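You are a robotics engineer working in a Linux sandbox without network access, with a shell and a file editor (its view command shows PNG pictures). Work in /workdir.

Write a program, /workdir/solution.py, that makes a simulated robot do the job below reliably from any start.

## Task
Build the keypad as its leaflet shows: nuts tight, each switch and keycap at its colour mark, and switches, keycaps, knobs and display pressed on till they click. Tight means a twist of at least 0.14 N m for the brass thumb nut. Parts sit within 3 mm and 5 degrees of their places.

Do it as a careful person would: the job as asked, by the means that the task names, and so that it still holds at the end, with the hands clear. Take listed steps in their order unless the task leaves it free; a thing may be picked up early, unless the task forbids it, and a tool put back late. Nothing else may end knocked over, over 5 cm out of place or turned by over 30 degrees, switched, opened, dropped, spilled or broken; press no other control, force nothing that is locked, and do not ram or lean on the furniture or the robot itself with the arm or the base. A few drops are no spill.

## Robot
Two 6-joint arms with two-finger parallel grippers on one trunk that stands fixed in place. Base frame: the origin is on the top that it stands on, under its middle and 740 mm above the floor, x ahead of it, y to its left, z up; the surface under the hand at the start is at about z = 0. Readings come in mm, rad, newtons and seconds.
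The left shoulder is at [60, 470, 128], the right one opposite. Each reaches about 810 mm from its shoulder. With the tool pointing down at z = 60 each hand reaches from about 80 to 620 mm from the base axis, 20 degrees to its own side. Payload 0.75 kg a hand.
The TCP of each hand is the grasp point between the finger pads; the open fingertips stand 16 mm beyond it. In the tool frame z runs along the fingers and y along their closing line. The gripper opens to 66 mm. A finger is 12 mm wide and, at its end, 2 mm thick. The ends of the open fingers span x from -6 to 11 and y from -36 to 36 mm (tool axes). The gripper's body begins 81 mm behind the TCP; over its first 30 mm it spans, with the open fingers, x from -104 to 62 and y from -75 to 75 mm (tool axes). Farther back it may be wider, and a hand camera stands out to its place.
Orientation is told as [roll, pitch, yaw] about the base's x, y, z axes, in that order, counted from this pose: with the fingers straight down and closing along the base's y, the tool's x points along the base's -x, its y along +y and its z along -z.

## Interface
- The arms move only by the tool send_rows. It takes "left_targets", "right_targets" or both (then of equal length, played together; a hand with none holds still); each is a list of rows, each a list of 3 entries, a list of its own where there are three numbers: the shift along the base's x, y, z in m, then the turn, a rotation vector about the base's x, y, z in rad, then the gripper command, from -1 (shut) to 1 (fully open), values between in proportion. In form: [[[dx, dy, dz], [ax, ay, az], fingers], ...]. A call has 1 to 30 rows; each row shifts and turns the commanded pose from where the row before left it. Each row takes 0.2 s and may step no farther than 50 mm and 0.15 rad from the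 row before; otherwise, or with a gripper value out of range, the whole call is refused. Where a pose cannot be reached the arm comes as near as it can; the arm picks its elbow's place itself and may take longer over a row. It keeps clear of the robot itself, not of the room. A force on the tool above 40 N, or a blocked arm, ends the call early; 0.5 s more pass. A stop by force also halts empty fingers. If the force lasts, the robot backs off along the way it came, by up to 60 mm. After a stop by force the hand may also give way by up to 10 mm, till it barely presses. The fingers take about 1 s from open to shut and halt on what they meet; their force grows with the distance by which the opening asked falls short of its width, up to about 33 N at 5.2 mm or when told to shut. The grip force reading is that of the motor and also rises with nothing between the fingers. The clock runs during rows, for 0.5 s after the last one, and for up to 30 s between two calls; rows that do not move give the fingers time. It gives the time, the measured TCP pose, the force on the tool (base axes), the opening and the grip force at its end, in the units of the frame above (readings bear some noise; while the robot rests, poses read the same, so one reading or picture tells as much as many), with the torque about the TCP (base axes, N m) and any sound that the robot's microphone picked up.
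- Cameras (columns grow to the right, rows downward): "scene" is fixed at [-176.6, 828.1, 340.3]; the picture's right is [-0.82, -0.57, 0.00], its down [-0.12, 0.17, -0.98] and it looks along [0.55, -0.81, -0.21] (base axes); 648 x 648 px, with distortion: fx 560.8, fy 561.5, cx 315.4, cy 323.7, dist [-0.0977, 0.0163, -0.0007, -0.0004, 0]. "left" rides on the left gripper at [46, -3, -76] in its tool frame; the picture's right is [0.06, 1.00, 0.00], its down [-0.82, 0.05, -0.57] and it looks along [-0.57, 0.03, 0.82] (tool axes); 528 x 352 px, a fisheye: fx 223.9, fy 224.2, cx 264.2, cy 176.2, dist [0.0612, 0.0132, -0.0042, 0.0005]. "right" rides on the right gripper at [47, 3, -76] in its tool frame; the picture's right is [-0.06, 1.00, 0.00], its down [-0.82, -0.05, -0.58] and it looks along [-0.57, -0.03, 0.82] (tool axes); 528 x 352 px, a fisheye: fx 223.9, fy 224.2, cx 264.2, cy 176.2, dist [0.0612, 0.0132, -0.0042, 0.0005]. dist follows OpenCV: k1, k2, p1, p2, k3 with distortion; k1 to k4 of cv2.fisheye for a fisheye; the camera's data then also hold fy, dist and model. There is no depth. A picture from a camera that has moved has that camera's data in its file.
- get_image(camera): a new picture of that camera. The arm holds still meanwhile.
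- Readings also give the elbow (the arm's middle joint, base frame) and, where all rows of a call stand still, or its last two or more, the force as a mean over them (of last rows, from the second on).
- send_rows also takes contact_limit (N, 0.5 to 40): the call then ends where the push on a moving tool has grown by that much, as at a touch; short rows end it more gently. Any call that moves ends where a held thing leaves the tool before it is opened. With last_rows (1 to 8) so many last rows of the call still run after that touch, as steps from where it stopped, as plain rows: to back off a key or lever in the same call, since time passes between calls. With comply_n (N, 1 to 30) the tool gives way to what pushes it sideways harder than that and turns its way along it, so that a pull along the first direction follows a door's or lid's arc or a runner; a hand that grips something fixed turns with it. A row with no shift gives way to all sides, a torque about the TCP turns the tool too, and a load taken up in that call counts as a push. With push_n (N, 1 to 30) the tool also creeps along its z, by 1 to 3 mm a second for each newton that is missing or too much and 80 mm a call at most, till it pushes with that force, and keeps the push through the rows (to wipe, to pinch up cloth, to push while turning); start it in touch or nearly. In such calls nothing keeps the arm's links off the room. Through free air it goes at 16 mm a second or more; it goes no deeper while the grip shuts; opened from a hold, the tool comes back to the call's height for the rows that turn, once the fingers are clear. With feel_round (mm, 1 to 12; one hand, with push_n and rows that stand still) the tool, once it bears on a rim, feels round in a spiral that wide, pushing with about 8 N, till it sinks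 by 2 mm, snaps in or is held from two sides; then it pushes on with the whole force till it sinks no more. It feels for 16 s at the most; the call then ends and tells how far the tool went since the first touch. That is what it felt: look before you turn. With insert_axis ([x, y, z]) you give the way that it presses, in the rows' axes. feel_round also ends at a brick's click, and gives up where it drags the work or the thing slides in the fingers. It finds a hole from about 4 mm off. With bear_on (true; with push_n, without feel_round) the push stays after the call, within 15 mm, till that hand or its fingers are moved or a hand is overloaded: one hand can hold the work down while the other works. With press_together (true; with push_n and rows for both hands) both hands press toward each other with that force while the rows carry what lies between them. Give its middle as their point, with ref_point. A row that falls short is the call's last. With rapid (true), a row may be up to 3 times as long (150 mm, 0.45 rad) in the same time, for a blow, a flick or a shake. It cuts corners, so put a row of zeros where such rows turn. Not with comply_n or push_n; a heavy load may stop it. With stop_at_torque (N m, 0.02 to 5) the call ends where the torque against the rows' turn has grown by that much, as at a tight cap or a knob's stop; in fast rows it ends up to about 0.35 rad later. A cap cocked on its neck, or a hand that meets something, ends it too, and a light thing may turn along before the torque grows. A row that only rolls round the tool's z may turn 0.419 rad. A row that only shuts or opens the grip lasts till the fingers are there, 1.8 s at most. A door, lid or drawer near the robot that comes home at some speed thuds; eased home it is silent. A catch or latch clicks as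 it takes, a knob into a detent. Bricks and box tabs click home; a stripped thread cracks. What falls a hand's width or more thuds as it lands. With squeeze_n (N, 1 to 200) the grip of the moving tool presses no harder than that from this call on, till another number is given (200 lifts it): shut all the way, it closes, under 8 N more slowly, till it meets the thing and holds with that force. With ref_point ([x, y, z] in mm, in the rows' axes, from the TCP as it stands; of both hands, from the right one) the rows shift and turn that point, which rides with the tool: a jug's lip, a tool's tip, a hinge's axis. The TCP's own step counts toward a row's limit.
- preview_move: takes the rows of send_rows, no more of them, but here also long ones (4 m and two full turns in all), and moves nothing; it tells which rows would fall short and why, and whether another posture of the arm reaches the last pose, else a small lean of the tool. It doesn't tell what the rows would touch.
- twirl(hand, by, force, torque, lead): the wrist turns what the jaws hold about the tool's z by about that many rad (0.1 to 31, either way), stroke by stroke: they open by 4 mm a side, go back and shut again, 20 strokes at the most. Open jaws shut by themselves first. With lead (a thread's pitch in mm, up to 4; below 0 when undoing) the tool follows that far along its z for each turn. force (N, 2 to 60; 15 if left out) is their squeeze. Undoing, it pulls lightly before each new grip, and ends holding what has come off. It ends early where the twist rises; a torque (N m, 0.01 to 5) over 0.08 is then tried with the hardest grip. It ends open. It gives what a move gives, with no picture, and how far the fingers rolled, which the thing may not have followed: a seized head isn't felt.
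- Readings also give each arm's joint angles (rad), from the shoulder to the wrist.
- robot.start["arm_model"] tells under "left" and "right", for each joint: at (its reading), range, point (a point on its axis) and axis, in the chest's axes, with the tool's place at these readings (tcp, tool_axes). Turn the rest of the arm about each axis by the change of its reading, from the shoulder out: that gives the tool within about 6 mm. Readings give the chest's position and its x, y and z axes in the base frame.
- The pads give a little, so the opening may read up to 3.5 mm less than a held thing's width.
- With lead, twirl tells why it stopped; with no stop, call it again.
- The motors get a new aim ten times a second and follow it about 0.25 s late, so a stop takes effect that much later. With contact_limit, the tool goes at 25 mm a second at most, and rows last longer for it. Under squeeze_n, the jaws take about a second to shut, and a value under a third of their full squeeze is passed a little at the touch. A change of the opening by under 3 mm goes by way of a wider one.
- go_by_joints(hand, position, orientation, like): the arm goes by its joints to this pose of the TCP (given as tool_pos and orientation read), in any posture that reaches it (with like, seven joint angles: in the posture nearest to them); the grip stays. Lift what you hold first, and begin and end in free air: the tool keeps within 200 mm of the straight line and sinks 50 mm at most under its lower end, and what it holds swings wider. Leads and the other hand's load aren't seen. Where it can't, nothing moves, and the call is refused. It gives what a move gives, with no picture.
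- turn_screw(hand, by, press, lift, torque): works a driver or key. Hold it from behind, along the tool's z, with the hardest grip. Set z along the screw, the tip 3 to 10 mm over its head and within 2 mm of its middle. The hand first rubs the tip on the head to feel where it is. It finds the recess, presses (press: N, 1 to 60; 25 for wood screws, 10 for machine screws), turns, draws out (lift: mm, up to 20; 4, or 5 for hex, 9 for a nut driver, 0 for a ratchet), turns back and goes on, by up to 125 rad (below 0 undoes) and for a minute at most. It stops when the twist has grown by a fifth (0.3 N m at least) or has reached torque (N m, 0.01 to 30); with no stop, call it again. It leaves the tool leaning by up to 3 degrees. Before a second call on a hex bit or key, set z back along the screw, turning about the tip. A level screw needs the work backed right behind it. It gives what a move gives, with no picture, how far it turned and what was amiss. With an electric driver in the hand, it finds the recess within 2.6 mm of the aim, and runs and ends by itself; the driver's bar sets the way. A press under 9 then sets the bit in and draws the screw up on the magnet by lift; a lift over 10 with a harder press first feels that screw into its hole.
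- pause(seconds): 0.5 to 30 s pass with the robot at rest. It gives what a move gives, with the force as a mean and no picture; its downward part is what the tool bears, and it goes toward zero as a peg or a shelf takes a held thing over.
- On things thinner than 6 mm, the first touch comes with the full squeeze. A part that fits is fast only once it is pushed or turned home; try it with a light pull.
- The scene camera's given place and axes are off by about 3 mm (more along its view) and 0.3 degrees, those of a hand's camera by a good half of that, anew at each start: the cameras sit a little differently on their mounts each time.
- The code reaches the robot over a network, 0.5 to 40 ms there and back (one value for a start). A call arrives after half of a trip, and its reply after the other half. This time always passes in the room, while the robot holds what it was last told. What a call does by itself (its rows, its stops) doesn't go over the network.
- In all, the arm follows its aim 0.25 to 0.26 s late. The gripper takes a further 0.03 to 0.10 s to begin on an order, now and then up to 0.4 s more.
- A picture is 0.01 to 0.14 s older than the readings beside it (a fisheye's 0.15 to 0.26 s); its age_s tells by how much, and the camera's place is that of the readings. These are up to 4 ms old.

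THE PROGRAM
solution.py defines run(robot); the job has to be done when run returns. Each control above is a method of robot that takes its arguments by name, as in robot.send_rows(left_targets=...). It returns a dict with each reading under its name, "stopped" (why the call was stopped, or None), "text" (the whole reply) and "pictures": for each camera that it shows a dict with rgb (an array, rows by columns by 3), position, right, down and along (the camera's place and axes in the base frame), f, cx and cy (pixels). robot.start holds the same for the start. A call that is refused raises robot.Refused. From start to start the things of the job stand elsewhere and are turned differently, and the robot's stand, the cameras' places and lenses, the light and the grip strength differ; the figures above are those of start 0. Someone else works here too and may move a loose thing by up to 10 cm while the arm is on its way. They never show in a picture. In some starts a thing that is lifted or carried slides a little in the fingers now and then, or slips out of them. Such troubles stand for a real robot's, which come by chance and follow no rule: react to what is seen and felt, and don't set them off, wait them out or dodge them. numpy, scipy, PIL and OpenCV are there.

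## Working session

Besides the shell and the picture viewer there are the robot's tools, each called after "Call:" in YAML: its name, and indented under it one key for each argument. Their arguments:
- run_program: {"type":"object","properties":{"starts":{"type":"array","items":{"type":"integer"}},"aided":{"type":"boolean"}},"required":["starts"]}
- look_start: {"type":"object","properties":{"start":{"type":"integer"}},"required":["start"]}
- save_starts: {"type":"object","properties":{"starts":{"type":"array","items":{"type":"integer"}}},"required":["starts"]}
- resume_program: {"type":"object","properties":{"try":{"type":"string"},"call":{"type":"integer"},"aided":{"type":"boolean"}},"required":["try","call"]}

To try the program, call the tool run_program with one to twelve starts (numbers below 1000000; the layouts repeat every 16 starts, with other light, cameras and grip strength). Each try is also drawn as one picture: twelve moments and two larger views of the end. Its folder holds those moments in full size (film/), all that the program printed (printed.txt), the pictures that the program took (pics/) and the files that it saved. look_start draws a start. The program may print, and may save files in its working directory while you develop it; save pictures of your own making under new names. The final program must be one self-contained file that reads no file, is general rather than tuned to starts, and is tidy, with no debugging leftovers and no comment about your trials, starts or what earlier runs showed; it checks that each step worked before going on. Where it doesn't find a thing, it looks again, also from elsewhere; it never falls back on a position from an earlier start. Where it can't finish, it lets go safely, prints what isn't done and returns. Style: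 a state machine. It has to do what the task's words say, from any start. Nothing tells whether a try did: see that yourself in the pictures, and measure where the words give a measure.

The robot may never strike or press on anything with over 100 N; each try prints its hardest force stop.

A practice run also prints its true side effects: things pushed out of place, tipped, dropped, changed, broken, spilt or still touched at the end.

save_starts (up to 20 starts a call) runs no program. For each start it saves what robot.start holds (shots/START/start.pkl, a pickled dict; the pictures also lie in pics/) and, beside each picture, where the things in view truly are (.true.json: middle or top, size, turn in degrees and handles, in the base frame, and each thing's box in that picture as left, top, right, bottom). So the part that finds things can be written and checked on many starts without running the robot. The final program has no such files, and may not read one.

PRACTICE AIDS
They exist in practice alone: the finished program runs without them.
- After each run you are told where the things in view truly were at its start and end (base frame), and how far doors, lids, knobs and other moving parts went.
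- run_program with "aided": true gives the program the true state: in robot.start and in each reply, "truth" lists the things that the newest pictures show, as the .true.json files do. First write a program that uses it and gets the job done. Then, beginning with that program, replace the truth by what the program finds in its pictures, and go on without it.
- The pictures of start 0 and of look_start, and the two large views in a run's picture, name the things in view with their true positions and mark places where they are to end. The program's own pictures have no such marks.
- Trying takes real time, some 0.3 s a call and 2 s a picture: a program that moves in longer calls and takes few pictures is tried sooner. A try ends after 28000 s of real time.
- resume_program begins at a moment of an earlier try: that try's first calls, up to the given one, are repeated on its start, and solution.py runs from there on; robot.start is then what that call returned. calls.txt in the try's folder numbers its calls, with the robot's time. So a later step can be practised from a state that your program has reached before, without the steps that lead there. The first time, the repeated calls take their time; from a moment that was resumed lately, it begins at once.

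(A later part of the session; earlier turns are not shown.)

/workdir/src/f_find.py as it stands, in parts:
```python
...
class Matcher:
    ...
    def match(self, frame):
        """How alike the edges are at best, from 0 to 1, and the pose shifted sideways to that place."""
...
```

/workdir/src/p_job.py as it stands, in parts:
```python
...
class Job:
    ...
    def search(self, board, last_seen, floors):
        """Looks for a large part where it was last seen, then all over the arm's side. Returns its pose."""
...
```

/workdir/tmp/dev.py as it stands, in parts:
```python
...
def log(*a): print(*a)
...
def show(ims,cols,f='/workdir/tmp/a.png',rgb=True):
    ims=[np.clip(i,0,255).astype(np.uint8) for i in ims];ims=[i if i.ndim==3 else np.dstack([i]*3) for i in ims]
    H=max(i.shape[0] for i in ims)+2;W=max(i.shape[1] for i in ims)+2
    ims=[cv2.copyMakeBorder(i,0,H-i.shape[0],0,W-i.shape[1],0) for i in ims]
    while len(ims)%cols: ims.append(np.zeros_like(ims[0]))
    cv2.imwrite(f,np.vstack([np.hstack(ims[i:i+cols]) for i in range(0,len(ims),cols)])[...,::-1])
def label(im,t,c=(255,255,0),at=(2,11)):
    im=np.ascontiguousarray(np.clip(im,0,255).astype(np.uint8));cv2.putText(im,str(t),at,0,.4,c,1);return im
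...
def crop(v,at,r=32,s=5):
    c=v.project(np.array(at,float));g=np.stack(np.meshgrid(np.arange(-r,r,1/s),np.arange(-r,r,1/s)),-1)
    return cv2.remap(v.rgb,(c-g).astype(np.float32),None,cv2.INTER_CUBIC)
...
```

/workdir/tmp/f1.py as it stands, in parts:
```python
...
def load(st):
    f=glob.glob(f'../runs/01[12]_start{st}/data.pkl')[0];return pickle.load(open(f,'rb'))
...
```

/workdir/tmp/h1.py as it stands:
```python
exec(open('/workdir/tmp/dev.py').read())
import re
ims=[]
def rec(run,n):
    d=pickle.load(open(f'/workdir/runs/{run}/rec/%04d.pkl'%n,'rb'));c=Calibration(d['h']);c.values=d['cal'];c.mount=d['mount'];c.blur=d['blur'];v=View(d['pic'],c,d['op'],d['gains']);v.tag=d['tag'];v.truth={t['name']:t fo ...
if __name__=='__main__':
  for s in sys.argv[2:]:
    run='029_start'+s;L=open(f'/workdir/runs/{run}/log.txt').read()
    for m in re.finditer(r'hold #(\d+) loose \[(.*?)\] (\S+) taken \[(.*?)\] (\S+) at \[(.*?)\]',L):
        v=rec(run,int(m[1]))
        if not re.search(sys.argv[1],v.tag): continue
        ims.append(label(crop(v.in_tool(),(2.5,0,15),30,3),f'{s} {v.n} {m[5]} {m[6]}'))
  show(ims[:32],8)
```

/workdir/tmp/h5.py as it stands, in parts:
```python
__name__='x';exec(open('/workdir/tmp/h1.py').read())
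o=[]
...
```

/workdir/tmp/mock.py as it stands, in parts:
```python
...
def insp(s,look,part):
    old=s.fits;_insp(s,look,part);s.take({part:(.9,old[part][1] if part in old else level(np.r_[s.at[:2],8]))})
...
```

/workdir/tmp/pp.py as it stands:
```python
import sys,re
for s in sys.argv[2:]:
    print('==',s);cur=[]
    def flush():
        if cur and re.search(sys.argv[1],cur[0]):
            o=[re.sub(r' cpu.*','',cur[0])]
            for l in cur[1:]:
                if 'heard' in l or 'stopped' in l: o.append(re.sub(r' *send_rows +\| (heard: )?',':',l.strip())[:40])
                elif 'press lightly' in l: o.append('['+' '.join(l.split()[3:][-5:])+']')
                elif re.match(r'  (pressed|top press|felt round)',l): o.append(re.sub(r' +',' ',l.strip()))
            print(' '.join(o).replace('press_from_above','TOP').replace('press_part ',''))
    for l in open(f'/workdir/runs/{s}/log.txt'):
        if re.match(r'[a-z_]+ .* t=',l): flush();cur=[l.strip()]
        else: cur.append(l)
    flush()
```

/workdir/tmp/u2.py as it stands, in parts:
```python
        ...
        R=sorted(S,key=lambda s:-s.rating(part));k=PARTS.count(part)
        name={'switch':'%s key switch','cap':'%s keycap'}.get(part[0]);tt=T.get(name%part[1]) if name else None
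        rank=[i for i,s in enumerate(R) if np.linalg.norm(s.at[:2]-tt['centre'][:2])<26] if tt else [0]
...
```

```bash
cd /workdir; for s in 59 63; do echo == $s; grep -B7 "TROUBLE the case was not" runs/029_start$s/log.txt | grep -E "^[a-z_]+ .* t=|  case #|locate|stopped|heard" | cut -c1-150 | head -42; done
```

```text
== 59
  #650 send_rows {'stop_at_torque': 0.1} | stopped in row 14 (right hand): the torque grew by the amount asked; the commanded pose is now the measured
check_part brass nut #653 t=1382 cpu=183 wall=2382
  case #656 [329.3 -18.2   9.3] [ -0.1   0.  139.2] by [0.4 1.8 0. ] 0.74 0.31 [118  16] [154  46] newest 0.73
  case #656 [329.3 -18.2   9.3] [ -0.1   0.  139.2] by [0.4 1.9 0. ] 0.74 0.31 [118  16] [154  46] newest 0.73
  locate keypad 2 [329.5 -17.7   8.8] [ -0.4   0.3 139.5] [0.87 0.56]
  locate keypad 2 [329.3 -17.9   8.8] [ -0.2   0.4 139.5] [0.78 0.62]
align_part white cap #1152 t=2416 cpu=285 wall=3863
  case #1154 [328.7 -18.1   9.3] [ -0.1   0.1 139.4] by [0.4 0.2 0.1] 0.70 0.29 [126  14] [175  43] newest 0.72
  case #1154 [328.7 -18.1   9.3] [ -0.1   0.1 139.4] by [0.4 0.2 0.1] 0.70 0.29 [126  14] [175  43] newest 0.72
  locate keypad 2 [329.3 -18.   10.4] [ -0.4  -0.  139.8] [0.83 0.62]
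  locate keypad 2 [328.7 -17.9   9.2] [ -0.3   0.3 139.8] [0.81 0.59]
check_part yellow switch #1226 t=2544 cpu=294 wall=4154
  case #1228 [328.8 -17.9   9.3] [ -0.1   0.1 139.5] by [ 0.  -0.1 -0.2] 0.73 0.25 [133  16] [176  58] newest 0.74
  case #1228 [328.8 -17.9   9.3] [ -0.1   0.1 139.5] by [ 0.  -0.1 -0.2] 0.73 0.25 [133  16] [176  58] newest 0.73
  locate (poor) keypad [329.4 -18.    9.4] [ -0.4   0.5 139.9] [0.88 0.47]
  locate keypad 2 [329.  -18.1   9.1] [ -0.2   0.5 139.8] [0.79 0.59]
align_part green cap #1469 t=2939 cpu=306 wall=4948
  case #1471 [329.7 -16.9   9.4] [ -0.1   0.1 139.6] by [ 0.  -0.2  0.2] 0.73 0.34 [119  16] [157  42] newest 0.75
  case #1471 [329.7 -16.9   9.4] [ -0.1   0.1 139.6] by [ 0.  -0.2  0.2] 0.76 0.34 [123  16] [157  42] newest 0.75
  locate keypad 2 [329.8 -16.2  10.1] [ -0.3   0.2 139.6] [0.89 0.5 ]
  locate keypad 2 [329.5 -16.4   9.5] [ -0.2   0.3 139.8] [0.77 0.58]
check_part green cap #1535 t=3079 cpu=317 wall=5223
  case #1537 [329.3 -16.9   9.5] [ -0.1   0.2 139.4] by [ 0.3 -0.4  1.2] 0.68 0.29 [134  21] [192  67] newest 0.68
  case #1537 [329.3 -16.9   9.5] [ -0.1   0.2 139.4] by [ 0.3 -0.4  1.2] 0.69 0.28 [135  20] [192  67] newest 0.68
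  locate keypad 2 [330.2 -16.5   9.7] [ -0.3   0.5 139.8] [0.85 0.5 ]
  locate keypad 2 [329.8 -16.8   9.3] [ -0.1   0.4 139.7] [0.68 0.56]
== 63
align_part blue switch #566 t=1082 cpu=130 wall=1717
  case #568 [329.1 -35.5  10.6] [  0.1  -0.1 -44.3] by [ 0.  -0.   0.1] 0.82 0.33 [132  15] [155  40] newest 0.82
  case #568 [329.1 -35.5  10.6] [  0.1  -0.1 -44.3] by [ 0.  -0.   0.1] 0.82 0.33 [132  15] [155  40] newest 0.82
  locate (poor) keypad [384.4 -88.6   9.8] [  0.1  -0.1 -44.1] [0.69 0.2 ]
  locate keypad 2 [329.1 -36.1   9.5] [  0.2  -0.1 -44.1] [0.62 0.76]
align_part purple display #1386 t=2451 cpu=222 wall=4009
  #1387 send_rows  | heard: pop
  case #1388 [328.  -30.5   8.4] [ -0.    0.  -44.2] by [-3.   0.6 -1.5] 0.03 0.06 [10  5] [287  78] newest 0.03
  case #1388 [327.6 -31.    8.5] [ -0.    0.  -43.9] by [-2.9 -0.1 -1.5] 0.03 0.06 [8 5] [285  77] newest 0.03
  case #1388 [330.  -32.7  10. ] [ -0.   -0.  -44.1] by [-0.   0.3  0.1] 0.04 0.00 [11  0] [285  74] newest 0.04
  locate keypad 2 [363.9   4.7   9.1] [ -0.2  -0.1 -54.3] [0.7  0.52]
  locate keypad 2 [362.9   5.1   9.6] [  0.2  -0.  -54.2] [0.71 0.69]
align_part purple display #1396 t=2474 cpu=228 wall=4094
  case #1398 [359.9   9.    9.4] [  0.    0.1 -54.7] by [-4.8 -0.2 -0.2] 0.05 0.17 [15 11] [285  61] newest 0.06
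  case #1398 [360.3   9.3   9.3] [  0.    0.1 -55. ] by [-4.9  0.3 -0.2] 0.05 0.18 [14 12] [285  63] newest 0.06
  case #1398 [362.6   5.1  10.5] [  0.    0.  -54.8] by [-0.1 -0.3  0.9] 0.04 0.01 [13  1] [285  62] newest 0.05
  locate (poor) keypad [381.2  50.8   9.9] [ -0.    0.  -51.1] [0.78 0.33]
  locate keypad 2 [393.2  36.    9.9] [  0.1   0.1 -51.1] [0.81 0.62]
align_part purple display #1406 t=2498 cpu=234 wall=4171
  #1407 send_rows  | heard: pop
  case #1408 [392.6  35.5   9.3] [ -0.   -0.  -51.2] by [-0.  -0.8 -0.6] 0.04 0.02 [10  1] [278  45] newest 0.04
  case #1408 [392.4  35.5   9.2] [ -0.   -0.  -51.2] by [-0.1 -0.9 -0.7] 0.04 0.02 [10  1] [278  45] newest 0.04
  case #1408 [392.5  35.4   9.3] [ -0.   -0.  -51.2] by [-0.  -0.9 -0.6] 0.04 0.02 [10  1] [277  45] newest 0.04
  locate keypad 2 [432.   86.1  10.4] [  0.3  -0.  -43.4] [0.69 0.74]
  locate keypad 2 [432.5  86.   10.4] [  0.6  -0.2 -43.4] [0.68 0.72]
  case #1575 [305.  -54.7   5.8] [ -0.    0.1 -54.2] by [ 3.1 -1.2 -3.6] 0.37 0.52 [66 30] [174  53] newest 0.35
  case #1577 [304.2 -57.2   5.2] [  0.  -0. -54.] by [ 1.6 -2.2 -0.6] 0.07 0.09 [12  4] [171  40] newest 0.07
  case #1577 [300.7 -52.8   4.8] [ -0.    0.  -53.9] by [-4.  -2.4 -1. ] 0.07 0.29 [11 11] [162  33] newest 0.07
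  case #1577 [303.4 -56.5   5.9] [  0.  -0. -54.] by [ 0.6 -2.4  0.1] 0.08 0.07 [14  3] [169  40] newest 0.07
  locate keypad 2 [309.2 -43.2   9.9] [  0.4  -0.2 -49.9] [0.64 0.7 ]
  locate keypad 2 [308.7 -43.1  10.2] [  0.2   0.  -49.9] [0.68 0.71]
```

```bash
cd /workdir; python3 tmp/pp.py 'press_part.*cap' 029_start{52,53,56,57,58,60} | cut -c1-235
```

```text
== 029_start52
red cap #801 t=1586 #805:pop #806:snap #808:snap [8.1/0 9.1/1 10.1/2 10.3/7 11.4/10] pressed 2 [-1.8 0.3 -1.5]
brown cap #854 t=1695 [1.7/-0 3.9/1 5.1/3 5.3/8 5.6/10] pressed 0 [-0.2 0.7 3.8] felt round 0 [-1.3 -0.6 3.5]
brown cap #871 t=1737 [5.6/-1 6.3/4 6.5/8 6.6/7 6.7/11] pressed 0 [0. 0.2 3.7] felt round 0 [-1.1 2.1 3.4]
brown cap #998 t=2030 #1004:snap [7.0/-0 8.0/0 9.9/2 10.1/7 11.4/11] pressed 1 [-2. 0.3 -1.8]
blue cap #1025 t=2074 #1031:snap [5.1/0 7.8/3 8.0/5 8.0/9 8.8/11] pressed 1 [-0.2 0. 1.7]
white cap #1055 t=2125 #1059:snap [2.5/0 5.6/1 7.4/0 8.7/7] pressed 1 [0.3 0.1 1.5]
green cap #1080 t=2170 #1085:pop #1086:snap, snap [5.1/2 8.1/1 8.8/5 11.6/3 12.5/10] pressed 2 [ 1.4 0.3 -1.6]
yellow cap #1129 t=2263 [2.9/1 5.5/2 5.7/7 5.8/10] pressed 0 [-0.1 1.1 4.1] felt round 0 [-0.7 2.2 4.1]
yellow cap #1145 t=2303 [4.0/-0 6.6/2 7.2/6 7.1/9 7.2/12] pressed 0 [0.1 1. 1.9] felt round 0 [-0.1 1.8 2. ]
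yellow cap #1238 t=2517 #1243:snap [3.1/1 5.9/-0 7.7/2 8.0/7 8.9/11] pressed 1 [0. 0.1 1.4]
== 029_start53
red cap #863 t=1824 #869:snap [5.4/1 7.2/-0 7.6/6 7.8/8 8.6/12] pressed 1 [-0.1 0.1 1.8]
brown cap #894 t=1874 #899:snap [2.1/2 5.3/-0 6.8/4 7.0/7 8.1/11] pressed 1 [-0.3 0.4 1.8]
blue cap #920 t=1919 #926:snap [5.0/-0 6.9/0 8.6/2 8.8/4 9.8/10] pressed 1 [-0.3 0.1 1.7]
white cap #994 t=2088 [1.1/-1 2.9/-1 4.7/0 5.4/7 5.2/10] pressed 0 [0.3 0.3 4. ] felt round 0 [0.9 0. 3.8]
white cap #1010 t=2128 [2.0/-0 3.9/-0 7.0/1 7.6/4 7.8/10] pressed 0 [ 1.1 -1.5 3.8] felt round 0 [ 1.9 -2.7 3.7]
white cap #1135 t=2434 #1140:snap [2.4/-0 4.8/0 7.2/-0 7.7/6 9.0/9] pressed 1 [0.2 0.9 1.5]
green cap #1169 t=2506 #1174:snap #1176:snap [5.0/-1 7.5/3 8.6/4 8.8/9 9.8/12] pressed 2 [0.4 0.4 1.3]
yellow cap #1202 t=2573 #1205:pop #1206:snap #1207:snap [1.0/1 2.1/-0 4.1/1 5.3/6 6.6/9] pressed 2 [0.9 0.6 1.5]
== 029_start56
red cap #849 t=1630 #856:snap [5.1/1 5.9/0 8.5/2 8.8/9 9.7/10] #857:pop pressed 1 [-0. 1.3 0.5]
brown cap #1017 t=1893 #1024:snap [5.6/0 6.5/1 7.7/3 7.8/7 8.6/11] pressed 1 [0.1 0.5 0.8]
blue cap #1130 t=2141 #1136:snap [6.4/1 8.7/-0 10.2/5 11.4/7 11.5/10] pressed 1 [-0.4 -0. 0. ]
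white cap #1167 t=2214 #1173:pop #1174:snap #1175:snap [5.9/1 6.5/2 7.8/4 9.2/9 10.1/13] pressed 2 [0.7 0.3 1.3]
green cap #1471 t=2687 #1478:snap [7.3/4 7.4/9 8.3/9 8.3/8 8.4/14] #1481:pop pressed 1 [0.8 0.7 2.3]
yellow cap #1642 t=2957 #1646:snap #1648:snap [5.2/-0 6.7/1 8.0/4 8.2/9 9.2/11] pressed 2 [ 0.9 -0.3 0.9]
== 029_start57
red cap #820 t=1727 #826:snap [4.1/0 7.0/1 9.0/1 9.3/6 10.4/8] pressed 1 [ 0.1 -0. 1.6]
brown cap #850 t=1783 #859:snap [8.6/3 8.7/2 8.8/5 8.9/8 10.2/11] #860:pop pressed 1 [0.7 1. 6.3]
blue cap #1045 t=2081 #1054:snap [8.8/1 9.0/1 9.3/7 9.2/9 10.2/11] #1055:pop pressed 1 [-0.3 0.8 4.9]
white cap #1295 t=2488 #1299:snap #1300:snap [5.5/-0 5.6/1 6.9/5 7.9/6 7.9/11] pressed 2 [ 0.1 -0. 2.4]
green cap #1331 t=2562 #1336:snap #1338:snap [5.3/0 8.0/1 9.0/1 9.2/6 10.3/10] pressed 2 [0.4 0.3 1.5]
== 029_start58
red cap #655 t=1246 #661:snap [4.9/-1 7.6/-1 8.0/1 8.2/7 9.1/10] pressed 1 [-0.2 0.9 1.3]
brown cap #684 t=1303 #689:snap [2.8/1 5.4/1 7.8/0 9.6/4 10.7/9] pressed 1 [-0.2 0.8 0.5]
blue cap #714 t=1361 #720:snap [4.7/-1 7.9/-1 8.3/7 8.5/8 9.2/10] pressed 1 [-0.1 0.8 0.9]
white cap #741 t=1409 #744:pop #745:snap #747:snap [5.7/-0 7.8/2 8.4/4 8.6/7 9.7/11] pressed 2 [1. 0.8 0.7]
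green cap #773 t=1475 #778:snap [2.0/-1 4.7/0 7.3/1 7.6/7 8.3/8] pressed 1 [1.1 0.5 0.9]
yellow cap #806 t=1542 #812:snap [4.8/1 7.7/3 7.8/5 7.9/8 8.7/12] pressed 1 [1. 0.4 1. ]
== 029_start60
red cap #995 t=2187 #1000:snap [2.4/-0 6.0/0 8.4/-0 8.8/7 9.7/10] pressed 1 [-0.3 0.4 0.4]
brown cap #1026 t=2248 #1032:snap [5.5/1 7.6/1 9.7/1 10.4/7 11.3/11] pressed 1 [-0.5 0.3 0.3]
white cap #1068 t=2320 #1074:snap [5.8/0 7.9/3 8.1/5 8.1/8 9.3/10] pressed 1 [0.9 0.4 0.5]
green cap #1095 t=2369 #1101:snap [3.9/-1 6.2/-0 7.8/3 8.0/8 9.0/9] pressed 1 [ 0.9 -0. 0.8]
yellow cap #1124 t=2421 #1127:pop #1128:snap #1130:snap [4.8/1 6.3/2 7.7/6 7.8/9 9.0/11] pressed 2 [ 0.7 -0.1 0.6]
```

```bash
cd /workdir; cat > tmp/snd.py <<'E'
import sys,re
for s in sys.argv[1:]:
    print('==',s);out=[];st=''
    for l in open(f'/workdir/runs/{s}/log.txt'):
        m=re.match(r'([a-z_]+) (.*) #\d+ t=',l)
        if m: st={'press_part':'P','press_from_above':'TOP'}.get(m[1],m[1])+':'+m[2].replace(' switch','S').replace(' cap','C');new=1
        m=re.match(r'  #(\d+) .*heard: ([a-z, ]+)',l)
        if m and re.search('snap|pop',m[2]):
            out.append((' | '+st if new else '')+' '+m[2].strip().replace(', ','+').replace('snap','s').replace('pop','POP'));new=0
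    print(''.join(out))
E
python3 tmp/snd.py 029_start{48,51,52,53,56,57,58,59,60,61,63}
```

```text
== 029_start48
 | P:redS s | P:brownS s | P:whiteS s | P:greenS s | P:yellowS s | P:redC s | P:whiteC s | P:greenC s | P:yellowC s | P:purple display s | P:grey knob s | P:grey knob s
== 029_start51
 | P:redS s | P:brownS s | P:blueS s | P:whiteS s | P:greenS s | P:redC s | P:brownC s | P:blueC s | P:whiteC POP s s
== 029_start52
 | P:redS s | P:brownS s | P:blueS s | P:whiteS s | P:greenS s | P:yellowS s | P:redC POP s s | P:brownC s | P:blueC s | P:whiteC s | P:greenC POP s+s | P:yellowC s | P:purple display s | P:grey knob s | P:grey knob s
== 029_start53
 | P:redS s | P:brownS s | P:blueS s | P:whiteS s | P:greenS s | P:yellowS s | P:redC s | P:brownC s | P:blueC s | P:whiteC s | align_part:greenC POP | P:greenC s s | P:yellowC POP s s | P:purple display s | P:grey knob s | P:grey knob s
== 029_start56
 | P:redS s | P:brownS s | P:blueS s | P:whiteS s | P:greenS s | P:yellowS s | P:redC s POP | P:brownC s | P:blueC s | P:whiteC POP s s | TOP:blueC POP | TOP:brownC POP | TOP:whiteC POP | P:greenC s POP | align_part:yellowC POP | P:yellowC s s
== 029_start57
 | P:redS s | P:brownS s | P:blueS s | P:whiteS s | P:greenS s | P:yellowS s | P:redC s | P:brownC s POP | TOP:redC POP | P:blueC s POP | TOP:whiteS POP | P:whiteC s s | align_part:greenC POP | P:greenC s s | TOP:yellowS POP | TOP:greenC POP+s | TOP:whiteC POP | TOP:blueC POP+s | TOP:whiteC s
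== 029_start58
 | P:redS s | P:brownS s | P:blueS s | P:whiteS s | P:greenS s | P:yellowS s | P:redC s | P:brownC s | P:blueC s | P:whiteC POP s s | P:greenC s | P:yellowC s | align_part:purple display POP+POP | P:purple display s | TOP:blueC POP | TOP:brownC POP | TOP:redC POP | TOP:whiteC POP | TOP:greenC s+s POP | TOP:yellowC POP | P:grey knob s | find_part:grey knob POP | find_part:grey knob POP+s POP | find_part:grey knob POP+s | check_part:blueC POP | TOP:redC POP+s | check_part:brownC POP | check_part:brownS s
== 029_start59
 | P:redS s | P:brownS s | P:blueS s | P:whiteS s | P:greenS s | P:yellowS s | P:redC s | P:brownC POP s s | P:blueC s | P:whiteC s POP | TOP:blueC POP | TOP:brownC POP | TOP:redC POP | P:greenC s | align_part:yellowC POP | P:yellowC s s POP
== 029_start60
 | P:redS s | P:brownS s | P:whiteS s | P:greenS s | P:yellowS s | P:redC s | P:brownC s | P:whiteC s | P:greenC s | P:yellowC POP s s | align_part:purple display POP+POP+POP | TOP:yellowC POP | TOP:greenC POP | TOP:whiteS s | TOP:redC POP
== 029_start61
 | P:redS s | P:brownS s | P:whiteS s | P:greenS s | P:yellowS s | P:redC POP s s | P:brownC s | P:whiteC s stopped in row | P:greenC POP s s POP | TOP:whiteC POP | TOP:brownC POP | TOP:redC POP | P:yellowC s POP | P:purple display s stopped in row | P:grey knob s | P:grey knob s
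== 029_start63
 | P:redS s | P:brownS s | P:blueS s | P:whiteS s | P:greenS s | P:yellowS s | P:redC s | P:brownC s POP | TOP:redC POP | P:blueC POP s s | P:whiteC POP s s | TOP:blueC POP | TOP:whiteC POP | P:greenC s | P:yellowC s | align_part:purple display POP | align_part:purple display POP | check_part:brass nut POP | check_part:greenC POP | TOP:greenS s | check_part:yellowS POP | TOP:yellowS s
```

```bash
cd /workdir; for s in 53 56 57 59; do grep -B4 -A4 "heard: pop" runs/029_start$s/log.txt | awk '/^align_part.*cap/{on=1} /^press_/{on=0} on' | cut -c1-120 | head -9; done; python3 - <<'E'
import re,glob,numpy as np
Z={0:[],1:[],2:[]}
for f in glob.glob('/workdir/runs/029_start*/log.txt'):
    st=''
    for l in open(f):
        m=re.match(r'([a-z_]+) (.*) #\d+ t=',l)
        if m: st=m[1]
        m=re.match(r'    land (\d) \[(.*)\]',l)
        if m and st=='align_part': Z[min(int(m[1]),2)].append([float(x) for x in m[2].split()])
for k,z in Z.items():
    z=np.array(z);print(k,len(z),'sd',z.std(0).round(2),'z pct',np.percentile(z[:,2],[0,1,5,50,95,99,100]).round(1))
E
```

```text
align_part yellow cap #1634 t=2937 cpu=249 wall=5075
  case #1636 [301.   -8.4   9.3] [ -0.1  -0.  144.4] by [-0.  -0.1 -1.1] 0.80 0.41 [107  16] [129  34] newest 0.79
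  #1637 send_rows  | heard: pop
  case #1638 [300.7  -8.7   9.6] [ -0.    0.1 144.3] by [0.1 0.3 0.3] 0.66 0.37 [181  29] [268  74] newest 0.72
    land 0 [ 0.4 -0.1 -2.9  0.1  0.1  0.1]
    land 1 [-0.6 -0.7 -3.7 -0.3  0.   0.2]
    land 2 [-0.  -0.9 -1.6 -0.3 -0.1 -0.2]
align_part green cap #1319 t=2529 cpu=239 wall=4294
  case #1321 [340.6  -8.2   8.8] [ -0.    0.1 154.3] by [-0.2  0.  -0.2] 0.94 0.70 [130  30] [134  38] newest 0.94
  case #1323 [340.4  -8.1   9. ] [ -0.1   0.1 154.2] by [0.1 0.  0.2] 0.94 0.67 [263  59] [276  83] newest 0.91
    land 0 [ 0.5  0.2  7.3  0.7 -0.1 -0.3]
  #1325 send_rows  | heard: pop
    land 1 [ 0.   1.4  2.9  0.3 -0.4  0. ]
    land 2 [-0.4  1.6  2.2  0.2 -0.1  0.2]
    land 3 [-0.6 -0.9 -3.  -0.2  0.2  0.2]
    land 4 [ 0.8  0.1 -0.5 -0.  -0.   0.1]
0 215 sd [0.71 0.75 2.12 0.21 0.16 0.18] z pct [-5.5 -5.2 -4.5 -0.1  3.2  5.7  7.3]
1 172 sd [0.74 0.89 2.35 0.22 0.17 0.19] z pct [-6.4 -5.4 -4.7 -0.1  3.1  5.   5.6]
2 239 sd [0.64 0.79 2.29 0.22 0.18 0.16] z pct [-9.5 -6.4 -4.6 -0.4  2.4  4.6  6.1]
```

```bash
cd /workdir; cat src/e_small.py | sed -n 1,209p
```

```text
# ---------------------------------------------------------------- the small parts, fitted by drawing them

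BODY, BLACK = 0, 1
FINE = 3    # drawn points to a pixel's side
# Colour differences count more than differences of brightness.
CONTRAST = np.array([(0.35, 0.35, 0.35), (0.9, -0.9, 0), (0.5, 0.5, -1.0)], np.float32)


# The colour of each paint where the mat is MAT_GREY, and the least and the most light that it gives back.
PAINTS = {"red": ((172, 58, 52), 0.35, 1.5), "brown": ((118, 71, 48), 0.35, 1.4),
          "blue": ((56, 90, 160), 0.35, 1.5), "white": ((188, 182, 172), 0.5, 1.5),
          "green": ((60, 126, 68), 0.35, 1.5), "yellow": ((188, 150, 52), 0.35, 1.5),
          "brass": ((140, 103, 30), 0.25, 2.0), "grey": ((150, 149, 148), 0.3, 1.7),
          "purple": ((100, 62, 160), 0.3, 1.5), "black": ((40, 39, 38), 0.2, 1.3)}


def nearest_shade(colours, paint):
    """The nearest colours that a paint can take in light, shade and gloss."""
    colour, least, most = PAINTS[paint]
    metric = CONTRAST.T @ CONTRAST
    toward, white = metric @ colour / (colour @ metric @ colour), metric.sum(axis=0) / metric.sum()
    gloss = 0
    for _ in range(4):
        shade = np.clip((colours - gloss) @ toward, least, most)[..., None] * colour
        gloss = np.clip((colours - shade) @ white, 0, 50)[..., None]
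    return shade + gloss


def misfit(difference):
    """A robust measure of colour differences."""
    return np.log1p(np.sum((difference @ CONTRAST.T) ** 2, axis=-1) / 15 ** 2)


def shaded(background, rgb):
    """The background, darkened where a shadow explains the picture better."""
    share = np.sum(rgb * background, axis=-1) / (np.sum(background ** 2, axis=-1) + 1)
    return background * np.clip(share, 0.75, 1)[..., None]


class Shape:
    """A stack of solids, each given as (lower ring, upper ring, material, dark inlay or None)."""

    def __init__(self, solids, period, rests, mirrors=False):
        self.period, self.rests = period, rests     # the turn after which it looks alike; tilts it can lie at
        self.mirrors = mirrors                      # whether its top may glare
        self.materials, self.faces, corners = [BODY], [], []
        for lower, upper, material, inlay in solids:
            count, group = len(lower), max(1, len(lower) // 6)
            faces = [([lower[i], lower[(i + 1) % count], upper[(i + 1) % count], upper[i]], material, i % group == 0)
                     for i in range(count)]
            faces += [(lower[::-1], material, True), (upper, material, True)]
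            faces += [] if inlay is None else [(inlay, BLACK, True)]
            for ring, face_material, own_colour in faces:
                if own_colour:
                    self.materials.append(face_material)
                span = slice(len(corners), len(corners) + len(ring))
                self.faces.append((span, len(self.materials) - 1, lower[0, 2], upper[0, 2]))
                corners.extend(ring)
        self.corners, self.materials = np.array(corners), np.array(self.materials)
        self.anchors = np.array([self.corners[face[0]][0] for face in self.faces])
        self.normals = np.array([np.cross(*np.diff(self.corners[face[0]][:3], axis=0)) for face in self.faces])
        self.spans = np.array([face[2:] for face in self.faces])
        # Colours to draw it in when only its edges matter.
        self.inks = np.zeros((len(self.materials) - 1, 3))
        for face, normal in zip(self.faces, unit(self.normals)):
            shade = 25 * abs(normal[2]) + 10 * bool(period) * abs(normal[0])
            self.inks[face[1] - 1] = np.array((100, 100, 100) if self.materials[face[1]] == BODY else (20, 20, 20)) + shade
        self.height = self.corners[:, 2].max()
        self.middle = np.array([0, 0, self.height / 2])
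        self.size = np.ptp(self.corners, axis=0)

    def resting(self, at, floor, yaw=0.0, tilt=0.0):
        """Its pose when it lies on the floor with its middle over this point."""
        frame = level((0, 0, 0), yaw) @ pose(turn=(tilt, 0, 0))
        frame[:2, 3] = at[:2] - apply(frame, self.middle)[:2]
        frame[2, 3] = floor - self.lowest(frame)
        return frame

    def lowest(self, frame):
        return apply(frame, self.corners)[:, 2].min()

    def moved(self, frame, step):
        """The pose nudged about the part's middle."""
        return nudged(frame @ pose(self.middle), step) @ pose(-self.middle)


class Patch:
    """The piece of a picture around a small part."""

    def __init__(self, view, at, radius):
        self.view = view
        self.scale = view.focal[0] / np.linalg.norm(at - view.camera[:3, 3])
        half = int(radius * self.scale) + 4
        self.corner, self.size = np.round(view.project(at)) - half, 2 * half + 1
        grid = self.corner + np.stack(np.meshgrid(np.arange(self.size), np.arange(self.size)), axis=-1)
        self.rgb, self.free = sample(view.rgb, grid), view.shows(grid).astype(np.float32)
        cell = np.arange(self.size * FINE) // FINE
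        self.cells = (cell[:, None] * self.size + cell).ravel()

    def _draw(self, shape, frame, inks):
        """A finely drawn picture of the part, each face in its ink."""
        pixels = (self.view.project(apply(frame, shape.corners)) - self.corner + 0.5) * FINE - 0.5
        pixels = np.round(np.clip(pixels, -3000, 3000) * 8).astype(np.int32)
        eye = (self.view.camera[:3, 3] - frame[:3, 3]) @ frame[:3, :3]
        facing = np.flatnonzero(np.sum((eye - shape.anchors) * shape.normals, axis=1) > 0)
        farness = np.abs(np.clip(eye[2], shape.spans[facing, 0], shape.spans[facing, 1]) - eye[2])
        canvas = np.zeros((self.size * FINE, self.size * FINE, len(inks[0])), np.uint8)
        for index in facing[np.argsort(-farness, kind="stable")]:
            span, label = shape.faces[index][:2]
            cv2.fillConvexPoly(canvas, pixels[span], inks[label - 1], shift=3)
        return canvas

    def cover(self, shape, frame):
        """Each pixel's share of the background and of each face."""
        count = len(shape.materials)
        labels = self._draw(shape, frame, [(label,) for label in range(1, count)]).ravel()
        shares = np.bincount(self.cells * count + labels, minlength=self.size ** 2 * count).astype(np.float32)
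        return cv2.GaussianBlur(shares.reshape(self.size, self.size, count) / FINE ** 2, (0, 0), self.view.blur)

    def paint(self, shape, frame, colours, background):
        """The picture that the part would give."""
        drawn = self._draw(shape, frame, np.c_[colours / 1.25, np.full(len(colours), 255)].tolist())
        drawn = cv2.resize(drawn, (self.size, self.size), interpolation=cv2.INTER_AREA).astype(np.float32)
        drawn = cv2.GaussianBlur(drawn, (0, 0), self.view.blur)
        return 1.25 * drawn[..., :3] + (1 - drawn[..., 3:] / 255) * background

    def around(self, cover, margin):
        """The pixels on the part or within margin mm of it."""
        outside = (cover[..., 0] > 0.5).astype(np.uint8)
        return cv2.distanceTransform(outside, cv2.DIST_L2, 3) < margin * self.scale + 2 * self.view.blur + 0.5

    def filled_in(self, hole):
        """The picture with the hole filled in from its surroundings."""
        total = np.dstack([self.rgb, np.ones_like(self.free)]) * (~hole * self.free)[..., None]
        near = cv2.GaussianBlur(total, (0, 0), 1.5)
        total = near + 0.02 * cv2.blur(near, (11, 11)) + 1e-4 * total.mean(axis=(0, 1))
        return total[..., :3] / (total[..., 3:] + 1e-12)

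    def face_colours(self, cover, background, shape, paint):
        """The colour of each face that explains the picture best, kept near what its paint can look like."""
        faces = cover[..., 1:].reshape(self.size ** 2, -1)
        rest = (self.rgb - cover[..., :1] * background).reshape(-1, 3)
        weighted = faces.T * self.free.ravel()
        overlap, seen = weighted @ faces, weighted @ rest
        mean = seen.sum(axis=0) / (overlap.sum() + 1e-6)
        colours = np.linalg.solve(overlap + 0.3 * np.eye(len(overlap)), seen + 0.3 * mean)
        allowed = np.where(shape.materials[1:, None] == BLACK, nearest_shade(colours, "black"),
                           nearest_shade(colours, paint))
        if shape.mirrors and colours[-2:].max() > 1.1 * MAT_GREY:
            allowed[-2:] = colours[-2:]
        return np.clip(allowed + np.clip(colours - allowed, -6, 6), 0, 315)


def fit_shape(patches, part, frame, spreads, margins=(3, 3, 2, 1, 0, 0, 0), prior=None):
    """Fits a small part's pose to pictures, from coarse to fine.

    spreads tells how far the pose may be off the prior; 0 holds a value. A margin tells, for one round,
    how far the pose may still be off."""
    shape, prior = SHAPES[part[0]], frame if prior is None else prior
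    spreads = np.array(spreads, float)
    free = np.flatnonzero(spreads)
    step = step_to(prior @ pose(shape.middle), frame @ pose(shape.middle))
    probes = np.array([1, 1, 1.5, 0.1, 0.1, 0.1]) * 0.7 / patches[0].scale
    for margin in margins:
        slopes, errors = [], []
        for patch in patches:
            cover = patch.cover(shape, shape.moved(prior, step))
            region = patch.around(cover, margin)
            background = patch.filled_in(region)
            colours = patch.face_colours(cover, background, shape, part[1])

            def filtered(image):
                image = image @ CONTRAST.T * patch.free[..., None]
                if margin:
                    image = cv2.GaussianBlur(image, (0, 0), 0.5 * margin * patch.scale)
                else:
                    image = image - 0.8 * cv2.blur(image, (9, 9))
                return image[region].ravel()

            def drawn(offset):
                return patch.paint(shape, shape.moved(prior, step + offset), colours, background)

            errors.append(filtered(drawn(0) - patch.rgb))
            slopes.append([filtered(drawn(probe / 2) - drawn(-probe / 2)) / probe.sum() for probe in np.diag(probes)[free]])
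        change = robust_step(np.hstack(slopes).T, np.concatenate(errors), 40.0 if margin else 15.0, step[free],
                             spreads[free] / 4)
        limit = (3 + 2 * margin) * probes[free]
        step[free] += np.clip(1.3 * change, -limit, limit)
    return shape.moved(prior, step)


# tilts at which a part can lie are in degrees
SHAPES = {
    "switch": Shape([(square(12.2, 12.2, 0), square(13.8, 13.8, 1), BLACK, None),
                     (square(13.8, 13.8, 1), square(13.8, 13.8, 5), BLACK, None),
                     (square(15.6, 15.6, 5), square(13.9, 13.9, 11), BODY, square(7, 7, 11)),
                     (square(3.9, 1.3, 11), square(3.9, 1.3, 15), BODY, None),
                     (square(1.3, 3.9, 11), square(1.3, 3.9, 15), BODY, None)], np.pi / 2, (0, 30, 70, 96, 120, 144)),
    "cap": Shape([(square(17.4, 17.4, 0), square(13.2, 13.2, 9.4), BODY, square(4.4, 4.4, 0)[::-1])], np.pi / 2,
                 (0, 20, 40, 102, 180)),
    "nut": Shape([(circle(11, 0), circle(11, 3.6), BODY, None),
                  (circle(19.6, 3.6), circle(19.6, 13), BODY, circle(5.5, 13))], 0, (0, 25, 110, 180), True),
    "knob": Shape([(circle(20, 0), circle(20, 12.8), BODY, None),
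                   (circle(20, 12.8), circle(17.6, 14), BODY, None)], 0, (0, 25, 90), True),
    "display": Shape([(square(37.5, 17.6, 0), square(37.5, 17.6, 9), BODY, square(31.9, 11.8, 9))], np.pi,
                     (0, 25, 90, 180), True),
}
```

```bash
cd /workdir; sed -n 1,150p src/f_find.py
```

```text
# ---------------------------------------------------------------- finding the small parts

# Each part is (kind, paint), in the leaflet's order.
PARTS = ([("nut", "brass")] * 2 + [(kind, colour) for kind in ("switch", "cap") for colour in COLOURS]
         + [("display", "purple")] + [("knob", "grey")] * 2)
PAINT_HUES = {"red": 3, "brown": 20, "brass": 40, "yellow": 43, "green": 127, "blue": 220, "purple": 263}
FAINT_EDGE = 2.5
# How alike a part has to be to count as shown on the keypad.
SHOWN = {"nut": 0.55, "switch": 0.6, "cap": 0.6, "display": 0.6, "knob": 0.5}


def find_mat(views):
    """The corners of the grey mat, as far as it lies on the right arm's side."""
    grid = ground_grid((120, -500), (510, 150), MAT_TOP, 2.0)
    rgb = seen_from_above(views, [view.rgb for view in views], grid)[0]
    grey = (rgb[..., 0] - rgb[..., 2] < 0.15 * rgb.max(axis=2)) & (rgb.max(axis=2) > 90)
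    grey = cv2.morphologyEx(grey.astype(np.uint8), cv2.MORPH_OPEN, np.ones((9, 9), np.uint8))
    _, labels, stats, _ = cv2.connectedComponentsWithStats(grey)
    grey = labels == 1 + np.argmax(stats[1:, cv2.CC_STAT_AREA])
    xs, ys = grid[:, 0, 0], grid[0, :, 1]
    columns, rows = grey.sum(axis=0) > 80, grey.sum(axis=1) > 150
    near, far = xs[grey.argmax(axis=0)], xs[::-1][grey[::-1].argmax(axis=0)]
    slope, *_ = theilslopes(near[columns], ys[columns])
    near, far = (np.median((edge - slope * ys)[columns]) for edge in (near, far))
    end = np.median((ys[grey.argmax(axis=1)] + slope * xs)[rows])
    return apply(level((0, 0, 0), -slope), [(near, end, 0), (far, end, 0), (far, 400, 0), (near, 400, 0)])


def inside(corners, point):
    """How far a point lies inside a polygon; below 0 outside."""
    return cv2.pointPolygonTest(np.array(corners[:, :2], np.float32), (float(point[0]), float(point[1])), True)


def grey_share(view, points):
    """How many of these points show the grey of the mat rather than the table."""
    pixels = view.project(points)
    colours = sample(view.rgb, pixels)[view.shows(pixels)]
    return np.mean(np.r_[colours[:, 0] - colours[:, 2] < 0.15 * colours.max(axis=1), 0.5])


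def floors_at(view, at):
    """The heights on which a small part may rest here, by the colour of the ground around it."""
    grey = grey_share(view, np.vstack([at + circle(diameter, 0) for diameter in (38, 48)]))
    return [MAT_TOP] if grey > 0.8 else [0.0] if grey < 0.2 else [MAT_TOP, 0.0]


def strangeness(view):
    """How much each pixel differs from the ground around it."""
    total = cv2.blur(np.dstack([view.rgb, np.ones_like(view.free)]) * view.free[..., None], (41, 41))
    filled = np.where(view.free[..., None] > 0, view.rgb, total[..., :3] / (total[..., 3:] + 1e-6))
    width = int(55 * view.focal[0] / view.camera[2, 3]) | 1
    ground = cv2.medianBlur(np.clip(filled * 0.8, 0, 255).astype(np.uint8), min(width, 151)) / np.float32(0.8)
    return misfit(view.rgb - shaded(ground, view.rgb)).astype(np.float32)


def blobs(views, region):
    """The places where something small and round stands out from the ground, and how clearly."""
    cell, width = 1.5, 8 / 1.5
    grid = ground_grid(region[0], region[1], 12, cell)
    image = cv2.GaussianBlur(seen_from_above(views, [strangeness(view) for view in views], grid)[0], (0, 0), width)
    xx, yy, xy = (cv2.Sobel(image, cv2.CV_32F, *order) / 4 for order in ((2, 0), (0, 2), (1, 1)))
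    roundness = (-(xx + yy) / 2 - np.hypot((xx - yy) / 2, xy)) * width ** 2
    peaks = (roundness == cv2.dilate(roundness, np.ones((21, 21), np.uint8))) & (roundness > 0.1)
    return list(zip(grid[peaks], roundness[peaks]))


def clear_views(views, at, count):
    """The nearest views that show all of a small part here."""
    ring = at + circle(26, 0)
    usable = [view for view in views if near_camera(view, at, 1.3) and view.shows(view.project(ring)).mean() > 0.85]
    return sorted(usable, key=lambda view: np.linalg.norm(view.camera[:3, 3] - at))[:count]


def edge_field(rgb):
    """For each pixel the direction of its edge, as a doubled angle; 1 long where the edge is clear."""
    image = cv2.GaussianBlur(rgb.astype(np.float32) @ CONTRAST.T, (0, 0), 0.6)
    across, down = cv2.Sobel(image, -1, 1, 0) / 8, cv2.Sobel(image, -1, 0, 1) / 8
    field = np.dstack([np.sum(across ** 2 - down ** 2, axis=2), np.sum(2 * across * down, axis=2)])
    return field / (np.sum(across ** 2 + down ** 2, axis=2, keepdims=True) + np.float32(FAINT_EDGE ** 2))


class Matcher:
    """Compares the edges of a drawn part with those of a picture, up to some mm around a point."""

    def __init__(self, view, at, shape, around):
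        radius = np.linalg.norm(shape.size) / 2
        self.view, self.at, self.shape = view, at, shape
        self.small, large = Patch(view, at, radius), Patch(view, at, radius + around)
        self.field = edge_field(large.rgb) * cv2.erode(large.free, np.ones((5, 5), np.uint8))[..., None]
        self.power = np.sum(self.field ** 2, axis=2)

    def match(self, frame):
        """How alike the edges are at best, from 0 to 1, and the pose shifted sideways to that place."""
        drawn = self.small.paint(self.shape, frame, self.shape.inks, np.float32((100, 100, 160)))
        template = edge_field(drawn)
        covered = cv2.dilate((drawn[..., 2] < 130).astype(np.float32), np.ones((3, 3), np.uint8))
        power = cv2.matchTemplate(self.power, covered, cv2.TM_CCORR) + np.sum(template ** 2)
        scores = 2 * cv2.matchTemplate(self.field, template, cv2.TM_CCORR) / power
        _, score, _, pixel = cv2.minMaxLoc(scores)
        pixel = self.view.project(self.at) + pixel - (len(scores) - 1) / 2
        return score, pose(self.view.on_plane(self.view.rays(pixel), self.at[2]) - self.at) @ frame


def paint_of(patches, kind, frame):
    """The paint, among those of this kind of part, that its colour comes nearest to; None if it is like none."""
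    shape, totals = SHAPES[kind], np.full((2, 4), 1e-6)
    for patch in patches:
        cover = patch.cover(shape, frame)[..., 1:]
        glare = (patch.rgb.min(axis=2) > 175) & (kind in ("nut", "knob", "display"))
        for material in (BODY, BLACK):
            weights = cover[..., shape.materials[1:] == material].sum(axis=2) ** 4 * patch.free * (1 - 0.95 * glare)
            totals[material] += np.r_[np.tensordot(weights, patch.rgb), weights.sum()]
    body, black = (totals[:, :3] / totals[:, 3:]).astype(np.float32)
    if body.max() < 45 or kind == "switch" and black.max() > 0.8 * body.max():
        return None
    hue, saturation, _ = cv2.cvtColor(body.reshape(1, 1, 3), cv2.COLOR_RGB2HSV).ravel()
    paints = [paint for other, paint in PARTS if other == kind]
    if saturation < (0.1 if shape.mirrors and not 80 < hue < 170 else 0.24):
        return next((paint for paint in paints if paint not in PAINT_HUES), None)
    apart = {paint: abs(wrap(hue - PAINT_HUES[paint], 360)) for paint in paints if paint in PAINT_HUES}
    return min((paint for paint in apart if apart[paint] < 35), key=apart.get, default=None)


def patches_of(views, kind, frame):
    shape = SHAPES[kind]
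    return [Patch(view, apply(frame, shape.middle), np.linalg.norm(shape.size) / 2 + 7) for view in views]


def likeness(views, kind, frame):
    """How well a part in this pose matches the edges in the pictures."""
    shape = SHAPES[kind]
    return float(np.mean([Matcher(view, apply(frame, shape.middle), shape, 0).match(frame)[0] for view in views]))


def guesses(view, at, kind, floor, tilts, around):
    """For each tilt, how alike the best match is and its pose; the best first."""
    shape, found = SHAPES[kind], []
    for tilt in np.radians(tilts):
        period = 2 * np.pi if tilt % np.pi else shape.period
        frames = [shape.resting(at, floor, yaw, tilt) for yaw in np.arange(0, period - 0.01, np.pi / 12).tolist() or [0]]
        middle = view.on_plane(view.rays(view.project(at)), apply(frames[0], shape.middle)[2])
        matcher = Matcher(view, middle, shape, around)
        found.append(max((matcher.match(pose(np.r_[(middle - at)[:2], 0]) @ frame) for frame in frames), key=first))
    return sorted(found, key=first, reverse=True)


def standing_parts(view, at, floor, around):
    """For each part that may stand here, a keycap also on its head: how alike it is, and its pose."""
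```

```bash
cd /workdir; cat > tmp/v1.py <<'E'
exec(open('/workdir/tmp/h1.py').read().replace("__name__=='__main__'","0"))
for run,ns,at in (('029_start51',(515,518,530,532,607,610,657,660),(360,-58,33)),('029_start59',(369,372,382,384,550,553),(372,-35,32))):
    for n in ns: ims.append(label(crop(rec(run,n),at,45,2.2),f'{run[-2:]} {n}'))
show(ims,7)
E
python3 tmp/v1.py
```

```text
(no output)
```

View /workdir/tmp/a.png

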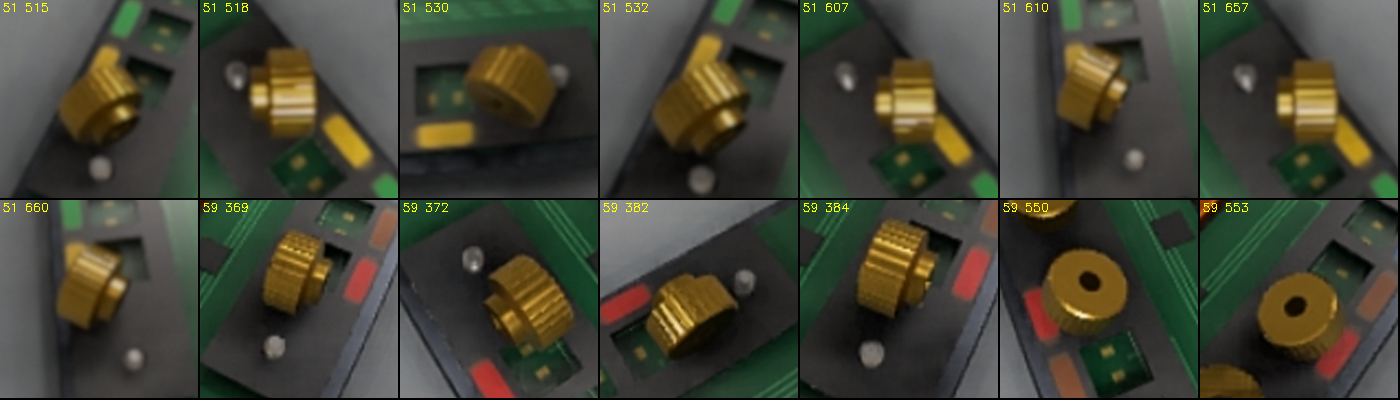

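```bash
cd /workdir; cat > tmp/i1.py <<'E'
exec(open('/workdir/tmp/h1.py').read().replace("__name__=='__main__'","0"))
NAME={'switch':'%s key switch','cap':'%s keycap','nut':'brass thumb nut','knob':'knob','display':'display'}
def cases():
    out=[]
    for f in sorted(glob.glob('/workdir/runs/0[23][0-9]_start*/log.txt')):
        run=f.split('/')[3]
        if run<'028': continue
        for m in re.finditer(r"inspect \('(\w+)', '(\w+)'\) \[(.*?)\] \[([\d, ]+)\] (\{.*?\})",open(f).read()):
            ns=[int(x) for x in m[4].split(',')];at=np.array([float(x) for x in m[3].split()])
            d=pickle.load(open(f'/workdir/runs/{run}/rec/%04d.pkl'%ns[-1],'rb'))
            key=NAME[m[1]].replace('%s',m[2])
            T=[np.array(t['centre'],float) for t in d['truth'] or [] if key in t['name']]
            T=[t for t in T if np.hypot(*(t-at)[:2])<32]
            sc=eval(m[5]);own=sc.get(m[1][:3]+m[2][:3],0)
            out.append(dict(run=run,part=(m[1],m[2]),ns=ns,at=at,true=T[0] if T else None,own=own,best=max(sc.values(),default=0)))
    return out
if __name__=='__main__':
    C=cases();pickle.dump(C,open('/workdir/tmp/insp.pkl','wb'))
    print(len(C),sum(c['true'] is not None for c in C))
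    for c in C:
        if c['true'] is not None and (c['own']<0.8 or c['own']<c['best']): print(c['run'][2:],c['part'],c['ns'],c['at'],c['true'].round(),c['own'],c['best'])
    print('false',sorted([(c['own'],c['run'][2:],c['part'],c['ns'][0]) for c in C if c['true'] is None and c['own']==c['best']])[-8:])
E
python3 tmp/i1.py
```

```text
407 262
8_start32 ('switch', 'brown') [352, 354] [ 306. -154.   15.] [ 310. -154.   16.] 0.79 0.79
8_start36 ('switch', 'red') [496, 498] [280. -42.  28.] [280. -35.  30.] 0.73 0.73
9_start48 ('switch', 'blue') [826] [ 249. -218.   16.] [ 250. -212.   15.] 0 0.88
9_start51 ('nut', 'brass') [515, 518] [376. -59.  32.] [369. -60.  36.] 0.4 0.4
9_start51 ('nut', 'brass') [530, 532] [363. -60.  29.] [369. -60.  36.] 0.67 0.67
9_start51 ('nut', 'brass') [607, 610] [360. -57.  34.] [362. -61.  36.] 0.42 0.43
9_start51 ('nut', 'brass') [657, 660] [361. -57.  34.] [362. -61.  36.] 0.4 0.55
9_start52 ('switch', 'green') [668, 671] [ 184. -353.    7.] [ 184. -349.    8.] 0.77 0.77
9_start57 ('switch', 'white') [678, 680] [280. -83.  12.] [269. -82.  16.] 0.73 0.73
9_start57 ('switch', 'brown') [1596, 1598] [383. -17.  25.] [362.  -7.  34.] 0 0.71
9_start57 ('switch', 'brown') [1600, 1603] [387. -16.  37.] [362.  -7.  34.] 0 0.92
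9_start59 ('nut', 'brass') [369, 372] [383. -42.  33.] [368. -37.  36.] 0.41 0.55
9_start59 ('nut', 'brass') [382, 384] [366. -36.  30.] [368. -37.  36.] 0.39 0.47
9_start60 ('switch', 'yellow') [911, 913] [ 174. -178.   12.] [ 173. -176.    8.] 0.74 0.74
false [(1.03, '8_start32', ('cap', 'yellow'), 616), (1.03, '8_start34', ('display', 'purple'), 647), (1.03, '9_start51', ('cap', 'green'), 97), (1.03, '9_start52', ('cap', 'yellow'), 1192), (1.05, '9_start48', ('display', 'purple'), 1380), (1.06, '9_start48', ('cap', 'green'), 1317), (1.06, '9_start48', ('cap', 'yellow'), 1347), (1.06, '9_start51', ('cap', 'green'), 1336)]
```

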